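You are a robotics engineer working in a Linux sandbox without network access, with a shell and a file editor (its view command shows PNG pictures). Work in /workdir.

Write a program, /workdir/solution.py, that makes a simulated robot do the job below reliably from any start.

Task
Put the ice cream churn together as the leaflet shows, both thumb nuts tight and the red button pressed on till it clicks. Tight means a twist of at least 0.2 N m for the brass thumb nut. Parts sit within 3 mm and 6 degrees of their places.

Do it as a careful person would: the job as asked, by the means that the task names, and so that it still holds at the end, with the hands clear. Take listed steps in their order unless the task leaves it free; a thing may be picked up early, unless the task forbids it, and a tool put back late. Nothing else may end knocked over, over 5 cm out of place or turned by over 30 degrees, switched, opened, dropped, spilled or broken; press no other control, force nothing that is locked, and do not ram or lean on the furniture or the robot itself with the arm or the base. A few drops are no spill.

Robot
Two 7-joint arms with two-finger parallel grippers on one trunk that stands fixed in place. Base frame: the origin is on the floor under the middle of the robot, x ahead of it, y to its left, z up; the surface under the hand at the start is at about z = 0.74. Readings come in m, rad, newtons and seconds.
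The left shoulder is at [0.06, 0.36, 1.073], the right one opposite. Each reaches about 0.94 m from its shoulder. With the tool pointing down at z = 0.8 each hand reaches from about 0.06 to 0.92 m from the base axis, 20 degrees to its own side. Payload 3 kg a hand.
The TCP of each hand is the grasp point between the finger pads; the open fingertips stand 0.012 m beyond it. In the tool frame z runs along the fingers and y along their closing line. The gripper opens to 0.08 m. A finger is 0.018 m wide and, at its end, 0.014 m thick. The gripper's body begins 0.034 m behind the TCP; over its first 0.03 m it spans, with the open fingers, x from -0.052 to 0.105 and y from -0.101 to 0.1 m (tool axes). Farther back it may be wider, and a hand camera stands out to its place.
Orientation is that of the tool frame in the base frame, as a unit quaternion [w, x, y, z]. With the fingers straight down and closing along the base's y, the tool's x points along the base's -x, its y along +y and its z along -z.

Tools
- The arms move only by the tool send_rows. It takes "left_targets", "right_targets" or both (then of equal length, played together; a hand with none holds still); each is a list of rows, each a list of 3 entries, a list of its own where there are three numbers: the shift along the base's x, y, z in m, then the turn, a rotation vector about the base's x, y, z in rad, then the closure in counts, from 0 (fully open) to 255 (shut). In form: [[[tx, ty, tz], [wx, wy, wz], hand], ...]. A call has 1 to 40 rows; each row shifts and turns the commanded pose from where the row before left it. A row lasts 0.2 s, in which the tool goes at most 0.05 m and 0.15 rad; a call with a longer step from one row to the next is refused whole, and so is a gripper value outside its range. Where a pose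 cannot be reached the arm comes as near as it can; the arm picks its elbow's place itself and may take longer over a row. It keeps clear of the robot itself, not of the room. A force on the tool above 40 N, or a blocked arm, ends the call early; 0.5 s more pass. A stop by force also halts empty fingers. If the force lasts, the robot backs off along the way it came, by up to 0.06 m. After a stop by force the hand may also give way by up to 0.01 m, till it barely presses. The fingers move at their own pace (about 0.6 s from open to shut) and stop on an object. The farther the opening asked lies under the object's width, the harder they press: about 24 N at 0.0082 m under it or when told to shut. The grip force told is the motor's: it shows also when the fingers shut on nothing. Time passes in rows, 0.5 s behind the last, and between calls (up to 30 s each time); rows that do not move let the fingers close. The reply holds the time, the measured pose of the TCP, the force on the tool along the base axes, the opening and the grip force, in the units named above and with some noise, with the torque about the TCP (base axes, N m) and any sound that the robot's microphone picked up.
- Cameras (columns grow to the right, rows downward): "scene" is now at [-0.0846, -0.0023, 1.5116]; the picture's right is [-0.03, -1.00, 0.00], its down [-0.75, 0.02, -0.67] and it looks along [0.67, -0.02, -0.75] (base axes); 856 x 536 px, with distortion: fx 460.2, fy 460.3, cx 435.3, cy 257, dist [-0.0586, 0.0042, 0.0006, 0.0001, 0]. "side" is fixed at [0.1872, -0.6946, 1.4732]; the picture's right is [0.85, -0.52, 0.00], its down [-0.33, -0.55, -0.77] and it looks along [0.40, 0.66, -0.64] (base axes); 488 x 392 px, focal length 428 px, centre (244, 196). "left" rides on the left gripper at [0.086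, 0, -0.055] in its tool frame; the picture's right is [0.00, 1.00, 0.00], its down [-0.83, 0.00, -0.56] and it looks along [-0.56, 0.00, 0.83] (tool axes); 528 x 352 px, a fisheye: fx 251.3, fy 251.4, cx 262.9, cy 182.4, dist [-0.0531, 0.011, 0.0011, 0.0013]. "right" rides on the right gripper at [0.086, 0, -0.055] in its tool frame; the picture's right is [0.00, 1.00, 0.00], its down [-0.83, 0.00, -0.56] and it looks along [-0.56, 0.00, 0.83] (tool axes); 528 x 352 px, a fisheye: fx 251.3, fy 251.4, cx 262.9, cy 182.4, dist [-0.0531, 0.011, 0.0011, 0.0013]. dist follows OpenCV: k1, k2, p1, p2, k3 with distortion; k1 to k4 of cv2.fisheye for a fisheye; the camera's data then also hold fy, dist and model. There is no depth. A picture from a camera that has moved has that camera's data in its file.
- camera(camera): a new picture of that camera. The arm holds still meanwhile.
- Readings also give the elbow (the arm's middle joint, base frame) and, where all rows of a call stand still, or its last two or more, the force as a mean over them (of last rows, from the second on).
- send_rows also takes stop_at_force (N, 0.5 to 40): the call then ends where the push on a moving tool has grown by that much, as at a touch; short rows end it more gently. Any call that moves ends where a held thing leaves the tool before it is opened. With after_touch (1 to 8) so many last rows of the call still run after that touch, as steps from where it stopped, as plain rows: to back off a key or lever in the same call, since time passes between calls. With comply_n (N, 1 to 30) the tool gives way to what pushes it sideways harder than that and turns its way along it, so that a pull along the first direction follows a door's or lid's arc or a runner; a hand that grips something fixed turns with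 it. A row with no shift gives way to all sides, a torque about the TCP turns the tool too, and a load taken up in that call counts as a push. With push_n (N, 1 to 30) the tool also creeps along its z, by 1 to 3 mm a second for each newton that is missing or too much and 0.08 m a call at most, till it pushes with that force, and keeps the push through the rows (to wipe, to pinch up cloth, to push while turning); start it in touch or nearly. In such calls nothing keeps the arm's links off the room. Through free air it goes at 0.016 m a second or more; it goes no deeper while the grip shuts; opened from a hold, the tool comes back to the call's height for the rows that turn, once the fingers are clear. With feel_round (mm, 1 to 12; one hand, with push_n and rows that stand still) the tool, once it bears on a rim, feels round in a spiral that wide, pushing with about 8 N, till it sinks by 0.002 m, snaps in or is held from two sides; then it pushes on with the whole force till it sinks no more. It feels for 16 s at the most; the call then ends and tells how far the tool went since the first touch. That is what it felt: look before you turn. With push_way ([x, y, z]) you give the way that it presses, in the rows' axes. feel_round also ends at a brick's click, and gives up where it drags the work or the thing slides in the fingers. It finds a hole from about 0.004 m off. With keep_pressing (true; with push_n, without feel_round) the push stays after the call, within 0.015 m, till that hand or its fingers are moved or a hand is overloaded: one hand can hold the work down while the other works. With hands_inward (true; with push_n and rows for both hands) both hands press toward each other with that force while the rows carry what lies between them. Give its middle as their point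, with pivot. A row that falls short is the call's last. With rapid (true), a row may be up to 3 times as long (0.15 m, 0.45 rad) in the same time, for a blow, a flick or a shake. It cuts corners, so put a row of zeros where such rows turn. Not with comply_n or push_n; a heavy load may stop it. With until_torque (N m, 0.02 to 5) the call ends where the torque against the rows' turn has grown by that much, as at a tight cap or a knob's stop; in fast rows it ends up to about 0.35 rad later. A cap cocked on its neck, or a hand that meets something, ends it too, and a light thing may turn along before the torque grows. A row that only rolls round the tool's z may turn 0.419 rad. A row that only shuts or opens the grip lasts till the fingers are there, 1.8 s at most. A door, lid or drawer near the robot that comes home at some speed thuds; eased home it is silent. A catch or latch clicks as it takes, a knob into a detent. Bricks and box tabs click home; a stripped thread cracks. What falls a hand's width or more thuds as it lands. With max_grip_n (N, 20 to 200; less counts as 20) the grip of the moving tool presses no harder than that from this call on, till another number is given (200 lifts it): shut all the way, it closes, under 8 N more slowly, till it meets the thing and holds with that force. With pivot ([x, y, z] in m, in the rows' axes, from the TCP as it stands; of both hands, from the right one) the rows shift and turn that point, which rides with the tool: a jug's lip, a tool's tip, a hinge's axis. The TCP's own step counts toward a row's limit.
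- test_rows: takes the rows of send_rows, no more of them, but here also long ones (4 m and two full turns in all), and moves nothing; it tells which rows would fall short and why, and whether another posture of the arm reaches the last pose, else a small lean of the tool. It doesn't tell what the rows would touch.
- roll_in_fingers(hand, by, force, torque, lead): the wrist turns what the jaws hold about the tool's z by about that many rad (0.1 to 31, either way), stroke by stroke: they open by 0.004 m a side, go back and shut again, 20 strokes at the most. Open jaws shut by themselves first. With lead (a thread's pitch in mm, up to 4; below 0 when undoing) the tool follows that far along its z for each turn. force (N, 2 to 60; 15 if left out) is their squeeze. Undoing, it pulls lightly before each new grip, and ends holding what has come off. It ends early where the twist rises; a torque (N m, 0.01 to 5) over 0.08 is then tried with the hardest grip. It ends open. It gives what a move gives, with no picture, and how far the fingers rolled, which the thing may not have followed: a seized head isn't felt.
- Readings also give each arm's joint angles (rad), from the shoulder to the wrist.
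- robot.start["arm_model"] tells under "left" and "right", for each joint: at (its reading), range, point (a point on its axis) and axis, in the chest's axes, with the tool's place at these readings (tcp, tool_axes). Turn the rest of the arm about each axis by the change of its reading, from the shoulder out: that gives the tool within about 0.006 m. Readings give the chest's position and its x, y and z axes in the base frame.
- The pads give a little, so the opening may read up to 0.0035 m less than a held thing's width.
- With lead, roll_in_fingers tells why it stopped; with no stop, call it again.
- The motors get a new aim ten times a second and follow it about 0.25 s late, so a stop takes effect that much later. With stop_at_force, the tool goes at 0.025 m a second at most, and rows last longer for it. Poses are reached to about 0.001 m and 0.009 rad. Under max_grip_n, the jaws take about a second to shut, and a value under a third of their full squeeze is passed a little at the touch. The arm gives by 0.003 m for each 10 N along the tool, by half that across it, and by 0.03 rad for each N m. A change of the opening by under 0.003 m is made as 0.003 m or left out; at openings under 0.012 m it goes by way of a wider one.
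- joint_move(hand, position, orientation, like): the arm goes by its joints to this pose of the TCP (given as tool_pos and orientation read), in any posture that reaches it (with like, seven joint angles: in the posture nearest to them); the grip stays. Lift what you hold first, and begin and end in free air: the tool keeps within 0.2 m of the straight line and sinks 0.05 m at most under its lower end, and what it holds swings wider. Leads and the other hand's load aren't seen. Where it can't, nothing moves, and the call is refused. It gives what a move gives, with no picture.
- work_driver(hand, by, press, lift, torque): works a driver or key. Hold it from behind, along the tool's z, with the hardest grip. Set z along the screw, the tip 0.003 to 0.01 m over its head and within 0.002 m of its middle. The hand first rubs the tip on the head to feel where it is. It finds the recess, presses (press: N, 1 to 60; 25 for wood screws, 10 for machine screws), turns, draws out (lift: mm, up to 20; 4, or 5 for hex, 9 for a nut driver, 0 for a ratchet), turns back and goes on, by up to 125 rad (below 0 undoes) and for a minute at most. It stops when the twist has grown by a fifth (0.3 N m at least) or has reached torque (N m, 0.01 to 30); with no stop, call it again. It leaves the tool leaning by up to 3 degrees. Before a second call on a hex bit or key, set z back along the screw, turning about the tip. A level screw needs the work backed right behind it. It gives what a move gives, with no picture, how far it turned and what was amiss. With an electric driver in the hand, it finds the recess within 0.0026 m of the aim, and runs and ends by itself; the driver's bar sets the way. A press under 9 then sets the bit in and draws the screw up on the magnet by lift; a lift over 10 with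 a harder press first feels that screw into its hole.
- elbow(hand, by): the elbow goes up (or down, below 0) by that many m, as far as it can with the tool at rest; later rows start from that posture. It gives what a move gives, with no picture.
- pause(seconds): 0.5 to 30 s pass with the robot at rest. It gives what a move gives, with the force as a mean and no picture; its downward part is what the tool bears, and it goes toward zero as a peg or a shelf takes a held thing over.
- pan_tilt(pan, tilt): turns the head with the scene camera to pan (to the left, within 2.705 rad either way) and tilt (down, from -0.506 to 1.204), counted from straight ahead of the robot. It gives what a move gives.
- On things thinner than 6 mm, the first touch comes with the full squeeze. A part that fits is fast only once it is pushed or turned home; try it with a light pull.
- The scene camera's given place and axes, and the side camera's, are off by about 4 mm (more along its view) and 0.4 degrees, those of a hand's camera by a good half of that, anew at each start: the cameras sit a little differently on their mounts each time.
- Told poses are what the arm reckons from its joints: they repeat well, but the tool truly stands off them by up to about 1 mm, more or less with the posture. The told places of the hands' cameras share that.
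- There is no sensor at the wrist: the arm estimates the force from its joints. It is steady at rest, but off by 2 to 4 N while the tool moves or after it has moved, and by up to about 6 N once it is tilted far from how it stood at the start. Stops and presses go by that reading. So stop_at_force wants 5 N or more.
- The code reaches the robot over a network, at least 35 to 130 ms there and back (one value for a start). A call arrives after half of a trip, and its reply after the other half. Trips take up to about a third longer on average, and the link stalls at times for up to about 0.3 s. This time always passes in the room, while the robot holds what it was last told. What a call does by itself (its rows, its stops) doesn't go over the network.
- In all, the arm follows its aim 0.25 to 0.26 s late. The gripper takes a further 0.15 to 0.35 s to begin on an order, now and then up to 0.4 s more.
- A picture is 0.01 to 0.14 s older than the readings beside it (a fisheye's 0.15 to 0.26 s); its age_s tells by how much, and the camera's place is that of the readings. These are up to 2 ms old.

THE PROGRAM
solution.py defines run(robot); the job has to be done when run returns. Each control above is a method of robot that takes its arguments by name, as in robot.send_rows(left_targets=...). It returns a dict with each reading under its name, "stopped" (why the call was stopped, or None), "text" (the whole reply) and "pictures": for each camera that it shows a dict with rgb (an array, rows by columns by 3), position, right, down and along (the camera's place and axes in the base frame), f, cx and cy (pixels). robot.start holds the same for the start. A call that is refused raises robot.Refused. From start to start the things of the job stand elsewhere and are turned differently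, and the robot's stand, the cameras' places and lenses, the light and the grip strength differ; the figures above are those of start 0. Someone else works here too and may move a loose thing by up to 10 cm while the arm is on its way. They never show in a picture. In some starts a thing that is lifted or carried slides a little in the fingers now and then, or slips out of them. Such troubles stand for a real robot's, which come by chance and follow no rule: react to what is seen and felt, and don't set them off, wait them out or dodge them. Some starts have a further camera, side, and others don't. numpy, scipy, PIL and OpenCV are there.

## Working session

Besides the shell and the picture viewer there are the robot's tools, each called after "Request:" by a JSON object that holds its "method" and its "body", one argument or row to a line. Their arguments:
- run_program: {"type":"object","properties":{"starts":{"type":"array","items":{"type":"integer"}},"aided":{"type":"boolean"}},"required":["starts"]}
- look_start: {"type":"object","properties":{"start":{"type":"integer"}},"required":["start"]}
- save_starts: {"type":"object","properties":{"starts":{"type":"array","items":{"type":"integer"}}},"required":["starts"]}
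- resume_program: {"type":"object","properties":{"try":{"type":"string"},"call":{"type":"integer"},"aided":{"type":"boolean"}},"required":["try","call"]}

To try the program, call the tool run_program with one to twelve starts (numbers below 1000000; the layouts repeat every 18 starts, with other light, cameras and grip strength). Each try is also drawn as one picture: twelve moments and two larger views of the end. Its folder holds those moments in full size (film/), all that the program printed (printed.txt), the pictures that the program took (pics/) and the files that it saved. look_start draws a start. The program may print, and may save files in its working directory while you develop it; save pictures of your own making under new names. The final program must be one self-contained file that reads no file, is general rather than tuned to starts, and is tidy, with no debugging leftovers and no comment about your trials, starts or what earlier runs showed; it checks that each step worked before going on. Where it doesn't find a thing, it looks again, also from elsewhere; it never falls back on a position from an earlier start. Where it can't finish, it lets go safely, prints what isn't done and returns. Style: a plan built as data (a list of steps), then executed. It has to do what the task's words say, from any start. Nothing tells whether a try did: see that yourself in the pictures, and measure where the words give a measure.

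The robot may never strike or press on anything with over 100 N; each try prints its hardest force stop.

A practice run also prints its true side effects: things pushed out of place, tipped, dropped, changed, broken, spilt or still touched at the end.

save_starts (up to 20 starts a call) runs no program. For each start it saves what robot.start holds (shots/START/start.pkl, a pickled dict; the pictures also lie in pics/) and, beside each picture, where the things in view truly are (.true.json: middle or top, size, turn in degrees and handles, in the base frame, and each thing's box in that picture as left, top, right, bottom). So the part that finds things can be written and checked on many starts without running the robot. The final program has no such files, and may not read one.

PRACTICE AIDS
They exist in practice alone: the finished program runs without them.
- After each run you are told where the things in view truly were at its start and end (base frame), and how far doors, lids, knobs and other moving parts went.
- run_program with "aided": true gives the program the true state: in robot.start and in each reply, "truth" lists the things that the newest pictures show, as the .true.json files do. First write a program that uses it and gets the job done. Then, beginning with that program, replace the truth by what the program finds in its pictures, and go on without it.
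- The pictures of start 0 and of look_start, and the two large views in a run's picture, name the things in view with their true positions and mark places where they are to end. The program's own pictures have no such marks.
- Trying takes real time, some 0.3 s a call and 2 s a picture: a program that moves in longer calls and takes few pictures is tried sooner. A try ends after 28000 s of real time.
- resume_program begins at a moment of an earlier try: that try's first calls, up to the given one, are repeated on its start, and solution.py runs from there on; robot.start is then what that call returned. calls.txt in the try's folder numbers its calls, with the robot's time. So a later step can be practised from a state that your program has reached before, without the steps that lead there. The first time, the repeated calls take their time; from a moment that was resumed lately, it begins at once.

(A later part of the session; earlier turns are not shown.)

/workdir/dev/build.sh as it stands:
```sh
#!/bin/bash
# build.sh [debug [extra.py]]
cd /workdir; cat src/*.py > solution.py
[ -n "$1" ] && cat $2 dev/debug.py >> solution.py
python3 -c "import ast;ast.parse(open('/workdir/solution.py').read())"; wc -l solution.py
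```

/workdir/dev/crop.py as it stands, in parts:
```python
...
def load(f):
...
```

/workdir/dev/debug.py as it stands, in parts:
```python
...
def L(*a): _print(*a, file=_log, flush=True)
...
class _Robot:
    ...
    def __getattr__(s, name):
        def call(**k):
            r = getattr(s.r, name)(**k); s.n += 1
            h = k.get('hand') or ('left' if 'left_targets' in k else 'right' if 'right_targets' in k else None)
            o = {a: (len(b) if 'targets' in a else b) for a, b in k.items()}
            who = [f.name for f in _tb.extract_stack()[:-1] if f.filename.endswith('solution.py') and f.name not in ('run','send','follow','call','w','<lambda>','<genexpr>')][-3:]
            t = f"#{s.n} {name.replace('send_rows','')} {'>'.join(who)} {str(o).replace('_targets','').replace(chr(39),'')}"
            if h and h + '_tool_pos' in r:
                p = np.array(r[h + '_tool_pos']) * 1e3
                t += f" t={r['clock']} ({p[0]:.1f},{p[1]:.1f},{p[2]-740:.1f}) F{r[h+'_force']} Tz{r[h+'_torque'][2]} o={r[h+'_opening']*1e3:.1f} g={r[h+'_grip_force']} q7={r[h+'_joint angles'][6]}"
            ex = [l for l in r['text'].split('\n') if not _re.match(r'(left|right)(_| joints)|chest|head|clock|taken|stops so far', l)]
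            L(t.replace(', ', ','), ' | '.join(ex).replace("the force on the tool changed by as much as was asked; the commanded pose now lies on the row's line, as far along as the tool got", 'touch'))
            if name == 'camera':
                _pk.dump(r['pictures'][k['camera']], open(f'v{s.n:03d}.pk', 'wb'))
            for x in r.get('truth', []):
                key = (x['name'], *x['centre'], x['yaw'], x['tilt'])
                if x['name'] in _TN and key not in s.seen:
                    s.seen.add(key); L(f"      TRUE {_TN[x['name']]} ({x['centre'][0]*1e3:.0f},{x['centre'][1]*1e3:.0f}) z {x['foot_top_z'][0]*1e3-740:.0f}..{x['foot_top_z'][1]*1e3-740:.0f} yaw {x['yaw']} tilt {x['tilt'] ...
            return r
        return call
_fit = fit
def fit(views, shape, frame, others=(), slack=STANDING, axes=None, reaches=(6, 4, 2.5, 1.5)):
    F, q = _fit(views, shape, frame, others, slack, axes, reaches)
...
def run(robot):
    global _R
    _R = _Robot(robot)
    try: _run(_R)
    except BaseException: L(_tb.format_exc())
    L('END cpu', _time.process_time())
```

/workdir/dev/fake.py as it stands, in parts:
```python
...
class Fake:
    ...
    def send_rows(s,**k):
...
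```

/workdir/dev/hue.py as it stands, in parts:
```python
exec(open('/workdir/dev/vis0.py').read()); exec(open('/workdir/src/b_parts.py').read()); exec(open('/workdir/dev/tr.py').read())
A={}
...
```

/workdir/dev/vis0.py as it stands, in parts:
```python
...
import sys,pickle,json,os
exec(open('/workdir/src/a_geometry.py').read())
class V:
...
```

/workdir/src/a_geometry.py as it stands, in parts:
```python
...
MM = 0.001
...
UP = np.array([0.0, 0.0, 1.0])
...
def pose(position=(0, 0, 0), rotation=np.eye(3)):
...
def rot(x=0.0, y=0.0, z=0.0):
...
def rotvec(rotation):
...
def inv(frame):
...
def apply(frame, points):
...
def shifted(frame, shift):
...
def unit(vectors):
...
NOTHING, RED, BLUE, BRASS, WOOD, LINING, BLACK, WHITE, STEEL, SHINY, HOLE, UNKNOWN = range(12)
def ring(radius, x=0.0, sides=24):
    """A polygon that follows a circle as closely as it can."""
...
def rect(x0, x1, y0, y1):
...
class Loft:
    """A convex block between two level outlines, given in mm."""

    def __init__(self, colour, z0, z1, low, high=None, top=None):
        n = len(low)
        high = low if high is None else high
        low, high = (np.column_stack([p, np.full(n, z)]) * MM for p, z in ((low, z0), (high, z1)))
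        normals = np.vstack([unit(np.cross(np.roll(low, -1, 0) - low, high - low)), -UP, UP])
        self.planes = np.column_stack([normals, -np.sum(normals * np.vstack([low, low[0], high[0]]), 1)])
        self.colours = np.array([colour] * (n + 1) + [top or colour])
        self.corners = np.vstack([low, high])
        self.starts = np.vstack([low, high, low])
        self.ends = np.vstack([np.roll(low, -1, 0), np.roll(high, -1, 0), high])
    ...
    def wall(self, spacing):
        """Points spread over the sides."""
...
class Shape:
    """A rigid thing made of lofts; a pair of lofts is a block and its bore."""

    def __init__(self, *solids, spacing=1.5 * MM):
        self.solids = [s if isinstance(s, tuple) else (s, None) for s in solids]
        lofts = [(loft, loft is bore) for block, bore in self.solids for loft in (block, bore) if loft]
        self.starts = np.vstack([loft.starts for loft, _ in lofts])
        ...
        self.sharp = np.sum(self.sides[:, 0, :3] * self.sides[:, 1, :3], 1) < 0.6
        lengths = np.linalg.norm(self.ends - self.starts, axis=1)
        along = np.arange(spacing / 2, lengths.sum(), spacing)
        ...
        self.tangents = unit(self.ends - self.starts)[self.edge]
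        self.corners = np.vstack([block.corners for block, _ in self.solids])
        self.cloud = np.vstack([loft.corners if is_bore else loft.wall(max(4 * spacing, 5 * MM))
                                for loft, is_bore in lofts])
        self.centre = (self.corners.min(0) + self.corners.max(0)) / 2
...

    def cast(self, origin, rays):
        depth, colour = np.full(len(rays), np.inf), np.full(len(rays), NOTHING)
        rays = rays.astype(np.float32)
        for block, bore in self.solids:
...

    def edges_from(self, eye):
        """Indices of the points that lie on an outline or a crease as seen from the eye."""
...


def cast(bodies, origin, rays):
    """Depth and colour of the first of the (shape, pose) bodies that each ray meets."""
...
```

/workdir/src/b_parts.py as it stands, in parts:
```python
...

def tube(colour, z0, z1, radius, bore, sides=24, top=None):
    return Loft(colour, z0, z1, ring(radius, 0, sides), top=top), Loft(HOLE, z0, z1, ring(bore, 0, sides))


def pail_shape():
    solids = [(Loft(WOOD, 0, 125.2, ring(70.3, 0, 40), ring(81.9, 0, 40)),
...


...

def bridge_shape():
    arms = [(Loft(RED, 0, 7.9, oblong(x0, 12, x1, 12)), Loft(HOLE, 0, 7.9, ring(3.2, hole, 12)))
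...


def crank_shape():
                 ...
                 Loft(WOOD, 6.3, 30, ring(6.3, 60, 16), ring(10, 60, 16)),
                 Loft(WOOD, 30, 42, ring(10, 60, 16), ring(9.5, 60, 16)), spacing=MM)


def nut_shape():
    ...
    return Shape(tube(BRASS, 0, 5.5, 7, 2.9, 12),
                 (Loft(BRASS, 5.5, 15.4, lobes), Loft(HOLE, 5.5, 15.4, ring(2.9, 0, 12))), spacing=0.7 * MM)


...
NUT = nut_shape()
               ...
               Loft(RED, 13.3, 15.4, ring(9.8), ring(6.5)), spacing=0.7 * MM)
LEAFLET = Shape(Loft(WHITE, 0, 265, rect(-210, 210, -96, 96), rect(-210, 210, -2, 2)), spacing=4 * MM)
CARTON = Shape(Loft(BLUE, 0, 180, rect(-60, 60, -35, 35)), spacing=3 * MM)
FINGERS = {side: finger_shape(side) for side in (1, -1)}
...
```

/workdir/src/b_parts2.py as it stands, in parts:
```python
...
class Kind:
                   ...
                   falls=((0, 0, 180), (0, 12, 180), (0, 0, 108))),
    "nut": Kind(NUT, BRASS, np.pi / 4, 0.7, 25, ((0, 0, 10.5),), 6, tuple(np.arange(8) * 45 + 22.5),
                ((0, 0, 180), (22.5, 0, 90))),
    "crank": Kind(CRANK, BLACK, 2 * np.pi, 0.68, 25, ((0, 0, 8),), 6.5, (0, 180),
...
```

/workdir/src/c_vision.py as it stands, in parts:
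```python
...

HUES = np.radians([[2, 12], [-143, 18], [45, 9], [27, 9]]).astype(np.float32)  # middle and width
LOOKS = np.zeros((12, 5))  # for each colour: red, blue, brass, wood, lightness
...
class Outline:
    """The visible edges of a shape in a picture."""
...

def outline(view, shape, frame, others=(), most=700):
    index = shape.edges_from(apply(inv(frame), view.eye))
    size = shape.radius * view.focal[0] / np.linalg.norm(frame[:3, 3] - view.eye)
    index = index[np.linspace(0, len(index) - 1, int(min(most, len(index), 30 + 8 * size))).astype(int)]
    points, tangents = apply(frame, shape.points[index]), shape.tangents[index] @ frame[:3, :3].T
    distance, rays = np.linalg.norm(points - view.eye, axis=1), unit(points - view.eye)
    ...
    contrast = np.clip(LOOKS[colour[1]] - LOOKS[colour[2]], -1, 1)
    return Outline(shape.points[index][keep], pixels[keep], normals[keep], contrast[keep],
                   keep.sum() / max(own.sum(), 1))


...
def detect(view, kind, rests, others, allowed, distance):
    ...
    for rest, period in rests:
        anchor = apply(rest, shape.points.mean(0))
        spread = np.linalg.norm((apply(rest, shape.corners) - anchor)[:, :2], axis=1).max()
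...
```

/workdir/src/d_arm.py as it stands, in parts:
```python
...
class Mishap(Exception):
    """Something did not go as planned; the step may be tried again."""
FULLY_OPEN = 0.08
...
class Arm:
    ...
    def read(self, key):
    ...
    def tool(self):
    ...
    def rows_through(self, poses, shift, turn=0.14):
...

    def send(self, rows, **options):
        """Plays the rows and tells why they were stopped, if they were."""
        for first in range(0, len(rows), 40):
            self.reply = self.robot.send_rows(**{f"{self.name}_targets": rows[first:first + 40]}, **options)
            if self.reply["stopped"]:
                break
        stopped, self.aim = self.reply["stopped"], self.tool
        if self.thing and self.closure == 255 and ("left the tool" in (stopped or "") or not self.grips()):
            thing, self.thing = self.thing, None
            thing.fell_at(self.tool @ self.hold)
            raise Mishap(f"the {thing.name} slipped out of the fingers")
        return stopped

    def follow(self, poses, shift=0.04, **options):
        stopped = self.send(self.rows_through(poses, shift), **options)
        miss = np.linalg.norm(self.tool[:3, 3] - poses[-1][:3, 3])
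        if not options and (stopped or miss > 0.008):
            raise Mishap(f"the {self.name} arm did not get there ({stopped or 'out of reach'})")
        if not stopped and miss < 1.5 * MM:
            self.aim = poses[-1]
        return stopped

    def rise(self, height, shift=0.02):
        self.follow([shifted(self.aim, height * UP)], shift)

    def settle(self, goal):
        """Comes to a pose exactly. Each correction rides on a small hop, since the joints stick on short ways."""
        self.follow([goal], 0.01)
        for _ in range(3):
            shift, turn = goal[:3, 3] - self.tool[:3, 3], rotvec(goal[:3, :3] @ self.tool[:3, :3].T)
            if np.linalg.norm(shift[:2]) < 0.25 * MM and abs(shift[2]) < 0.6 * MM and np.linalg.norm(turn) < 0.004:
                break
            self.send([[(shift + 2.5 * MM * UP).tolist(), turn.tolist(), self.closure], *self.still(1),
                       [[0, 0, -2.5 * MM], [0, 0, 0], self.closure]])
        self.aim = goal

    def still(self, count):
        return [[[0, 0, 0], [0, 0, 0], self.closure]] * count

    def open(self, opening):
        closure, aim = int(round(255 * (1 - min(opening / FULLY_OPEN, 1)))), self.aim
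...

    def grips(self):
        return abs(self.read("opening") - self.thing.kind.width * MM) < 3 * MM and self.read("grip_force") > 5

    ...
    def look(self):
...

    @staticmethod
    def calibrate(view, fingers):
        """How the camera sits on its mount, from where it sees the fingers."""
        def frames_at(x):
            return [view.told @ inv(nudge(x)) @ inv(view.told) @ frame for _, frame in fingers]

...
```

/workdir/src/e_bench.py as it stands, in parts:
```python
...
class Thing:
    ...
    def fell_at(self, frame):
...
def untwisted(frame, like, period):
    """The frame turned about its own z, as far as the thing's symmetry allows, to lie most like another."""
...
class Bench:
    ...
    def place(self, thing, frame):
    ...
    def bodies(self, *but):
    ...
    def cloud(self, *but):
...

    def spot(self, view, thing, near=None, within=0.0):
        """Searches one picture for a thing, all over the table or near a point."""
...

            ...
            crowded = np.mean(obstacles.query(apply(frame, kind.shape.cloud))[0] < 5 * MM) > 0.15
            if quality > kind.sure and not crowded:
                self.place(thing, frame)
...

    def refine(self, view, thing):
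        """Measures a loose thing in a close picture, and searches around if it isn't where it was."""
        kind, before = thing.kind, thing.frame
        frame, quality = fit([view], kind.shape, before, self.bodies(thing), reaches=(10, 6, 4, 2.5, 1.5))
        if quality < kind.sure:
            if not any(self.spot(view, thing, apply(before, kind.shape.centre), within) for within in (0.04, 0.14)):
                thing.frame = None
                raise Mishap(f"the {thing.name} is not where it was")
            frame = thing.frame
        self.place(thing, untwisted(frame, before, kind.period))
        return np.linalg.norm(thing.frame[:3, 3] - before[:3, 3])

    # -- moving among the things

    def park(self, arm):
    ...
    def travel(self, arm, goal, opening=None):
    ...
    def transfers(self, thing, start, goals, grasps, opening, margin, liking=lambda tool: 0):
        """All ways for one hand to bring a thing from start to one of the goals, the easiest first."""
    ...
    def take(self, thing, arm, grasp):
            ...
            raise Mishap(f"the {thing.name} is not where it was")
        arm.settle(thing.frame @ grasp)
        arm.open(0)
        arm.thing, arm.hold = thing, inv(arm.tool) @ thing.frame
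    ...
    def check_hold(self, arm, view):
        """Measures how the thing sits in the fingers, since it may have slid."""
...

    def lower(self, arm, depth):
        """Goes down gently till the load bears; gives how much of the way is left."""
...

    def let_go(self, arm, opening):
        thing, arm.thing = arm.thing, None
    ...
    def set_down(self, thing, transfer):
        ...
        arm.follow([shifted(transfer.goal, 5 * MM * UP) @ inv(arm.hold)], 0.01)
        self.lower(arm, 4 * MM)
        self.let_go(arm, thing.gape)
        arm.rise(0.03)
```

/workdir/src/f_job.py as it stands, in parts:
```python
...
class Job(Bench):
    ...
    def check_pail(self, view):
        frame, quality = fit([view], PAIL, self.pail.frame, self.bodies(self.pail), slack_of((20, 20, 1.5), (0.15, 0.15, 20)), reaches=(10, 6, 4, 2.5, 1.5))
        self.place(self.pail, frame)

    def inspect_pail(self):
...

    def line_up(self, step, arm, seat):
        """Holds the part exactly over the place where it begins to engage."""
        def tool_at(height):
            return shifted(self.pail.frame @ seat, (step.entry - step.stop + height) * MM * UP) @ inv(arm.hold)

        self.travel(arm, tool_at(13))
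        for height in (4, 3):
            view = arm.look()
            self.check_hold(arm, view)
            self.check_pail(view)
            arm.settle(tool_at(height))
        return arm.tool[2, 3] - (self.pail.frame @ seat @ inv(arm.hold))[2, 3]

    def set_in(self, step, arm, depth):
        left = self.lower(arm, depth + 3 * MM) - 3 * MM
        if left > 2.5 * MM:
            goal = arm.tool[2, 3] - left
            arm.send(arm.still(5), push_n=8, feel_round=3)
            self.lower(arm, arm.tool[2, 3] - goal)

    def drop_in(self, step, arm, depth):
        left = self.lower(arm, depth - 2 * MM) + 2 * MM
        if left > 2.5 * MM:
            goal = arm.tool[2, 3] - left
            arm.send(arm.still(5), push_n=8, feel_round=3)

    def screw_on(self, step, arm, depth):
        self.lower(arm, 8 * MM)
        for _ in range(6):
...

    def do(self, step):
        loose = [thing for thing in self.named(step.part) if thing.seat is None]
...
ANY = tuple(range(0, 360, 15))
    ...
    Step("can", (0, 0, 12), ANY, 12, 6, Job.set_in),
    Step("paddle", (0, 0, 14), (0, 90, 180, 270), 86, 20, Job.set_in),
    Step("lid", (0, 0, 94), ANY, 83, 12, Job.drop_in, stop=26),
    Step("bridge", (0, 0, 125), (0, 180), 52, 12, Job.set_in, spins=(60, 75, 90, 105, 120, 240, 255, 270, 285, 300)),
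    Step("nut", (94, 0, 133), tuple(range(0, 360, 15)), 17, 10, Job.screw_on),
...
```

View /workdir/view/a.png

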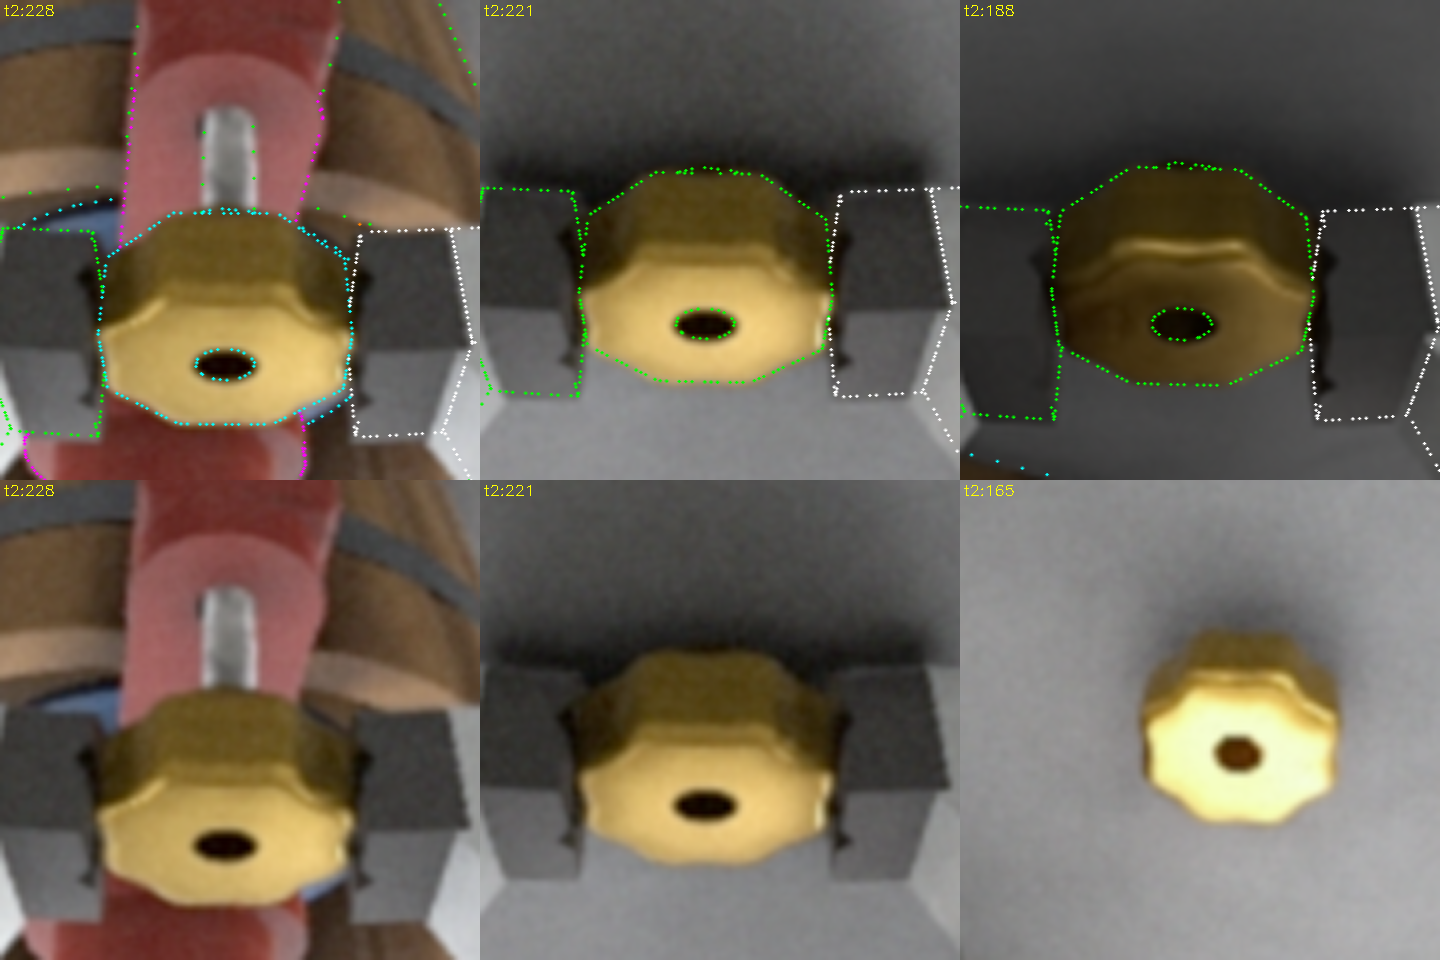

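```bash
cd /workdir
python3 - <<'E'
import re
def sub(p,a,b):
    s=open(p).read(); assert a in s,(p,a); open(p,'w').write(s.replace(a,b))
p='src/a_geometry.py'
sub(p,'''    """A convex block between two level outlines, given in mm."""

    def __init__(self, colour, z0, z1, low, high=None, top=None):
        n = len(low)''','''    """A convex block between two level outlines, given in mm. Its weight says how much its edges count."""

    def __init__(self, colour, z0, z1, low, high=None, top=None, weight=1.0):
        n = len(low)
        self.weights = np.full(3 * n, weight)''')
sub(p,"def __init__(self, *solids, spacing=1.5 * MM):","def __init__(self, *solids, spacing=5 * MM):")
s=open(p).read(); a=s.index("        lengths = np.linalg.norm(self.ends - self.starts, axis=1)"); b=s.index("        self.corners = np.vstack([block.corners")
s=s[:a]+"        self.weights = np.concatenate([loft.weights for loft, _ in lofts])\n"+s[b:]
s=s.replace('''np.vstack([loft.corners if is_bore else loft.wall(max(4 * spacing, 5 * MM))
                                for loft, is_bore in lofts])''','''np.vstack([loft.corners if is_bore else loft.wall(spacing) for loft, is_bore in lofts])''')
a=s.index("    def edges_from"); b=s.index("\n\ndef cast(")
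s=s[:a]+'''    def edges_from(self, eye, count):
        """Points spread over the outlines and creases as the eye sees them, with their tangents."""
        facing = self.sides @ np.append(eye, 1) > 0
        outer = (facing[:, 0] != facing[:, 1]) | (self.sharp & facing[:, 0])
        shown = np.where(self.hollow, self.sharp, outer)
        starts, spans = self.starts[shown], (self.ends - self.starts)[shown]
        sizes = self.weights[shown] * np.linalg.norm(spans, axis=1) / np.linalg.norm(starts - eye, axis=1)
        along = (np.arange(count) + 0.5) * sizes.sum() / count
        edge = np.searchsorted(np.cumsum(sizes), along)
        share = 1 - (np.cumsum(sizes)[edge] - along) / sizes[edge]
        return starts[edge] + share[:, None] * spans[edge], unit(spans[edge])
'''+s[b:]
open(p,'w').write(s)
p='src/b_parts.py'; s=open(p).read()
s=s.replace(", spacing=0.7 * MM","").replace(", spacing=MM","").replace("spacing=4 * MM","spacing=16 * MM").replace("spacing=3 * MM","spacing=12 * MM")
a=s.index("def pail_shape"); b=s.index("def bridge_shape")
s=s[:a]+'''def ear(side):
    stud = ring(3, side * STUD_X, 12)
    return [Loft(RED, 115, 124.8, rect(*sorted((side * 79, side * 106)), -12.7, 12.7), weight=3),
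            Loft(STEEL, 124.8, 148, stud, weight=3),
            Loft(STEEL, 148, 150, stud, ring(1.5, side * STUD_X, 12), weight=2)]


def pail_shape():
    return Shape((Loft(WOOD, 0, 125.2, ring(70.3, 0, 40), ring(81.9, 0, 40)),
                  Loft(LINING, 12, 125.2, ring(62.5, 0, 40), ring(73, 0, 40))),
                 (Loft(LINING, 12, 23.8, ring(50.5, 0, 32), top=SHINY), Loft(LINING, 12, 23.8, ring(45.8, 0, 32))),
                 *ear(1), *ear(-1))


def paddle_shape():
    pin = ring(3.1, 0, 12)
    solids = [Loft(WHITE, 0, 133, ring(6.1, 0, 12), weight=2), Loft(WHITE, 133, 153.5, rect(-4, 4, -4, 4), weight=3),
              Loft(WHITE, 153.5, 161.5, pin, weight=3), Loft(WHITE, 161.5, 163, pin, ring(1.8, 0, 12), weight=3)]
    for z0, z1, start, end in ((0, 8, -38.4, 38.4), (60.5, 68, -38.4, 38.4), (8, 60.5, 31.4, 38.4),
                               (8, 60.5, -38.4, -31.4), (30.5, 37.5, -22, 22)):
        solids += [Loft(WHITE, z0, z1, rect(start, end, -2, 2)), Loft(WHITE, z0, z1, rect(-2, 2, start, end))]
    return Shape(*solids)


'''+s[b:]
s=s.replace("def tube(","STUD_X = 94\n\n\ndef tube(",1)
open(p,'w').write(s)
p='src/c_vision.py'
sub(p,"[45, 9], [27, 9]","[49, 15], [27, 9]")
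sub(p,'''    index = shape.edges_from(apply(inv(frame), view.eye))
''','')
sub(p,'''    index = index[np.linspace(0, len(index) - 1, int(min(most, len(index), 30 + 8 * size))).astype(int)]
    points, tangents = apply(frame, shape.points[index]), shape.tangents[index] @ frame[:3, :3].T''','''    local, tangents = shape.edges_from(apply(inv(frame), view.eye), int(min(most, 30 + 10 * size)))
    points, tangents = apply(frame, local), tangents @ frame[:3, :3].T''')
sub(p,"most=700","most=1000")
sub(p,'''    return Outline(shape.points[index][keep], pixels[keep], normals[keep], contrast[keep],
                   keep.sum() / max(own.sum(), 1))''','''    return Outline(local[keep], pixels[keep], normals[keep], contrast[keep], keep.sum() / max(own.sum(), 1))''')
sub(p,"apply(rest, shape.points.mean(0))","apply(rest, shape.cloud.mean(0))")
p='src/d_arm.py'
s=open(p).read(); a=s.index("    def send(self"); b=s.index("    def grips(self")
s=s[:a]+'''    def send(self, rows, **options):
        """Plays the rows and tells why they were stopped, if they were."""
        for first in range(0, len(rows), 40):
            self.reply = self.robot.send_rows(**{f"{self.name}_targets": rows[first:first + 40]}, **options)
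            if self.reply["stopped"]:
                break
        stopped = self.reply["stopped"]
        for shift, turn, _ in rows:
            self.aim = pose(self.aim[:3, 3] + shift, rot(*turn) @ self.aim[:3, :3])
        if stopped and "row's line" in stopped and not np.any(np.round([row[0][:2] + row[1] for row in rows], 5)):
            self.aim[2, 3] = self.tool[2, 3]
        elif stopped or "push_n" in options or np.linalg.norm((self.tool - self.aim)[:3, 3]) > 8 * MM:
            self.aim = self.tool
        if self.thing and self.closure == 255 and ("left the tool" in (stopped or "") or not self.grips()):
            thing, self.thing = self.thing, None
            thing.fell_at(self.tool @ self.hold)
            raise Mishap(f"the {thing.name} slipped out of the fingers")
        return stopped

    def follow(self, poses, shift=0.04):
        stopped = self.send(self.rows_through(poses, shift) + self.still(1))
        if stopped or np.linalg.norm((self.tool - poses[-1])[:3, 3]) > 8 * MM:
            raise Mishap(f"the {self.name} arm did not get there ({stopped or 'out of reach'})")

    def rise(self, height, shift=0.02):
        self.follow([shifted(self.aim, height * UP)], shift)

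    def settle(self, goal, within=0.4 * MM, lever=0.03):
        """Comes to a pose exactly. Each correction rides on a small hop, since the arm ignores short ways."""
        self.follow([goal], 0.01)
        for gain in (1, 0.7, 0.5, 0.5, 0.5):
            shift, turn = (goal - self.tool)[:3, 3], rotvec(goal[:3, :3] @ self.tool[:3, :3].T)
            if np.linalg.norm(np.r_[shift * (1, 1, 0.3), turn * (0.02, 0.02, lever)]) < within:
                break
            aim = pose(self.aim[:3, 3] + gain * shift, rot(*gain * turn) @ self.aim[:3, :3])
            hop = shifted(aim, 3 * MM * UP) @ pose(rotation=rot(z=0.02 * np.sign(turn[2])))
            self.follow([hop, hop, aim])

    def lower(self, height, force=7.0, pace=1.5 * MM):
        """Goes down gently to a height or till something bears; gives how much of the way is left."""
        while True:
            before = self.tool[2, 3]
            rows = self.rows_through([shifted(self.aim, (height - before) * UP)], pace)
            if not self.send(rows, stop_at_force=force) or before - self.tool[2, 3] < MM:
                return self.tool[2, 3] - height

    def still(self, count):
        return [[[0, 0, 0], [0, 0, 0], self.closure]] * count

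    def open(self, opening):
        closure = int(round(255 * (1 - min(opening / FULLY_OPEN, 1))))
        if closure != self.closure:
            self.closure = closure
            self.send(self.still(1))

'''+s[b:]
open(p,'w').write(s)
p='src/e_bench.py'
s=open(p).read(); a=s.index("    def lower(self"); b=s.index("    def let_go")
s=s[:a]+s[b:]
s=s.replace("        self.lower(arm, 4 * MM)\n","        arm.lower(arm.tool[2, 3] - 6 * MM)\n")
s=s.replace('''    @staticmethod
    def first_reachable(thing, transfers):
        for transfer in transfers[:6]:
''','''    def first_reachable(self, thing, transfers):
        for transfer in transfers[:6]:
            self.park(self.arms[transfer.arm is self.arms[0]])
''')
a=s.index("    def refine("); b=s.index("    # -- moving among")
s=s[:a]+'''    def refine(self, view, thing):
        """Measures a loose thing in a close picture, and searches around if it isn't where it was."""
        kind, before = thing.kind, thing.frame
        frame, quality = fit([view], kind.shape, before, self.bodies(thing))
        self.place(thing, frame)
        near = apply(before, kind.shape.centre)
        if quality < 0.88 and not self.spot(view, thing, near, 0.04, quality) and quality < kind.sure:
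            if not self.spot(view, thing, near, 0.14):
                thing.frame = None
                raise Mishap(f"the {thing.name} is not where it was")
        self.place(thing, untwisted(thing.frame, before, kind.period))
        return np.linalg.norm(thing.frame[:3, 3] - before[:3, 3])

'''+s[b:]
s=s.replace("def spot(self, view, thing, near=None, within=0.0):","def spot(self, view, thing, near=None, within=0.0, to_beat=0.0):").replace("if quality > kind.sure and not crowded","if quality > max(kind.sure, to_beat) and not crowded")
s=s.replace("        arm.settle(thing.frame @ grasp)\n","        arm.settle(thing.frame @ grasp, 0.8 * MM)\n")
open(p,'w').write(s)
sub('src/b_parts2.py','''Kind(NUT, BRASS, np.pi / 4, 0.7, 25, ((0, 0, 10.5),), 6, tuple(np.arange(8) * 45 + 22.5),
                ((0, 0, 180), (22.5, 0, 90))),''','''Kind(NUT, BRASS, np.pi / 4, 0.65, 26, ((0, 0, 10.5),), 6, falls=((0, 0, 180), (22.5, 0, 90))),''')
p='src/f_job.py'
s=open(p).read(); a=s.index("    def line_up("); b=s.index("    def do(self")
s=s[:a]+'''    def line_up(self, step, arm, seat):
        """Holds the part exactly over the place where it begins to engage."""
        def tool_at(height):
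            return shifted(self.pail.frame @ seat, (step.entry - step.stop + height) * MM * UP) @ inv(arm.hold)

        self.travel(arm, tool_at(13))
        for height in (4, 3):
            view = arm.look()
            self.check_hold(arm, view)
            self.check_pail(view)
            arm.settle(tool_at(height), (0.4 if height == 3 else 2) * MM, arm.thing.kind.shape.radius)
        return (self.pail.frame @ seat @ inv(arm.hold))[2, 3]

    def set_in(self, step, arm, height):
        if arm.lower(height - 3 * MM) > 5.5 * MM:
            raise SystemExit

    def drop_in(self, step, arm, height):
        if arm.lower(height) > 2.5 * MM:
            raise SystemExit

    def screw_on(self, step, arm, height):
        raise SystemExit

    def press_on(self, step, arm, height):
        raise SystemExit

'''+s[b:]
s=s.replace('(0, 0, 14), (0, 90, 180, 270), 86','(0, 0, 16), (0, 90, 180, 270), 84').replace('(0, 0, 94), ANY, 83','(0, 0, 93.4), ANY, 85.6').replace('stop=26','stop=28')
s=s.replace('(0, 0, 125), (0, 180), 52, 12, Job.set_in, spins=(60, 75, 90, 105, 120, 240, 255, 270, 285, 300)','(0, 0, 125.3), (0, 180), 54, 12, Job.set_in, spins=(90, 270)')
s=s.replace("reaches=(10, 6, 4, 2.5, 1.5))\n        self.place(self.pail, frame)",")\n        self.place(self.pail, frame)")
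open(p,'w').write(s)
p='dev/debug.py'
sub(p,"            r = getattr(s.r, name)(**k); s.n += 1","            _dump(s)\n            r = getattr(s.r, name)(**k); s.n += 1")
sub(p,"q7={r[h+'_joint angles'][6]}","q7={','.join('%.1f'%a for a in r[h+'_joint angles'])}")
sub(p,"_fit = fit\n",'''_states = open('states.pk', 'wb')
def _dump(s):
    j = s.job
    if j is None: return
    plain = lambda o: {k: v for k, v in vars(o).items() if k not in ('robot', 'reply', 'kind', 'thing', 'arms', 'things', 'pail', 'views')}
    _pk.dump((s.n, plain(j), [plain(t) for t in j.things], [(plain(a), j.things.index(a.thing) if a.thing else None) for a in j.arms]), _states); _states.flush()
def restore(robot, run, n):
    import glob
    f = open(glob.glob(f'/workdir/runs/*{run}')[0] + '/states.pk', 'rb')
    while True:
        x = _pk.load(f)
        if x[0] == n: break
    robot.n = n
    if 'left_tool_pos' not in robot.start: robot.start = robot.pause(seconds=.5)
    robot.start = dict(robot.start, arm_model=_pk.load(open('/workdir/shots/0/start.pkl', 'rb'))['arm_model'])
    j = Job(robot); vars(j).update(x[1])
    for t, d in zip(j.things, x[2]): vars(t).update(d)
    for a, (d, k) in zip(j.arms, x[3]): vars(a).update(d); a.thing = None if k is None else j.things[k]
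    return j
_init = Job.__init__
def _i(s, robot): _init(s, robot); robot.job = s
Job.__init__ = _i
_fit = fit
''')
sub(p,"    L('END cpu'","    _dump(_R); L('END cpu'")
E
grep -h "stopped" runs/007_start2/printed.txt | head -2; grep -rh "stopped" runs/004*/printed.txt | grep -o "stopped.*" | sort | uniq -c | sort -rn | head -5 | cut -c1-250; dev/build.sh debug; timeout 200 python3 dev/t_det.py 0 1 2 3 2>&1 | tail -5
```

```text
      2 stopped in row 5 (right hand): the held thing left the tool; the commanded pose is now the measured one
      2 stopped in row 2 (right hand): the held thing left the tool; the commanded pose is now the measured one
      2 stopped in row 13 (left hand): the force on the tool passed its limit at 40 N (the readings are from after the stop); the commanded pose is now the measured one
      2 stopped in row 1 (left hand): the force on the tool passed its limit at 40 N (the readings are from after the stop); the commanded pose is now the measured one
      1 stopped in row 10 (left hand): the force on the tool passed its limit at 40 N (the readings are from after the stop); the commanded pose is now the measured one
1204 solution.py
0: lea 0.41/0.46 2.5s (1.03,0.01,-2) car 0.62/0.53 0.6s (1.00,0.48,-16) pai 0.85/0.24 1.5s can 0.80/0.61 0.4s pad 0.76/0.54 0.9s lid 0.78/0.10 0.2s bri 0.99/0.26 1.0s cra 0.95/0.59 4.4s nut 1.00/0.13 0.2s but 0.97/0.96 0.2s 
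1: lea 0.00/0.57 (0.96,0.20,-92) car 0.68/0.28 (1.04,0.57,-114) pai 0.82/0.23 can 0.90/0.52 pad 0.00/0.41 lid 1.00/0.00 bri 0.96/0.28 cra 0.00/0.37 nut 1.00/0.00 but 1.00/1.00 
2: lea 0.53/0.46 (0.86,0.16,-92) car 0.60/0.33 (0.93,0.58,-97) pai 0.82/0.36 can 0.91/0.54 pad 0.62/0.38 lid 1.00/0.00 bri 0.95/0.34 cra 0.94/0.42 nut 0.98/0.00 but 0.96/1.00 
3: lea 0.54/0.46 (1.02,0.17,-97) car 0.40/0.19 (1.07,0.57,-98) pai 0.86/0.28 can 0.87/0.46 pad 0.50/0.36 lid 0.98/0.00 bri 0.97/0.27 cra 0.91/0.36 nut 1.00/0.14 but 0.98/1.00 
```

```bash
cd /workdir && cat > dev/ed.py <<'E'
def sub(p,a,b):
    p=f'/workdir/src/{p}.py' if '/' not in p else p
    s=open(p).read(); assert a in s,(p,a); open(p,'w').write(s.replace(a,b))
def cut(p,a,b,new):
    p=f'/workdir/src/{p}.py' if '/' not in p else p
    s=open(p).read(); i=s.index(a); j=s.index(b,i+1) if b else len(s); open(p,'w').write(s[:i]+new+s[j:])
E
python3 - <<'E'
exec(open('dev/ed.py').read())
cut('d_arm','        if stopped and "row','        if self.thing and self.closure','''        if stopped or "push_n" in options or np.linalg.norm((self.tool - self.aim)[:3, 3]) > 8 * MM:
            self.aim = self.tool
''')
cut('d_arm','        while True:\n            before','    def still','''        while True:
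            aim, before = self.aim, self.tool[2, 3]
            stopped = self.send(self.rows_through([shifted(aim, (height - before) * UP)], pace), stop_at_force=force)
            self.aim = shifted(aim, (self.tool[2, 3] - before) * UP)
            if not stopped or min(before - self.tool[2, 3], self.tool[2, 3] - height) < MM:
                return self.tool[2, 3] - height

''')
E
dev/build.sh debug
```

```text
1203 solution.py
```

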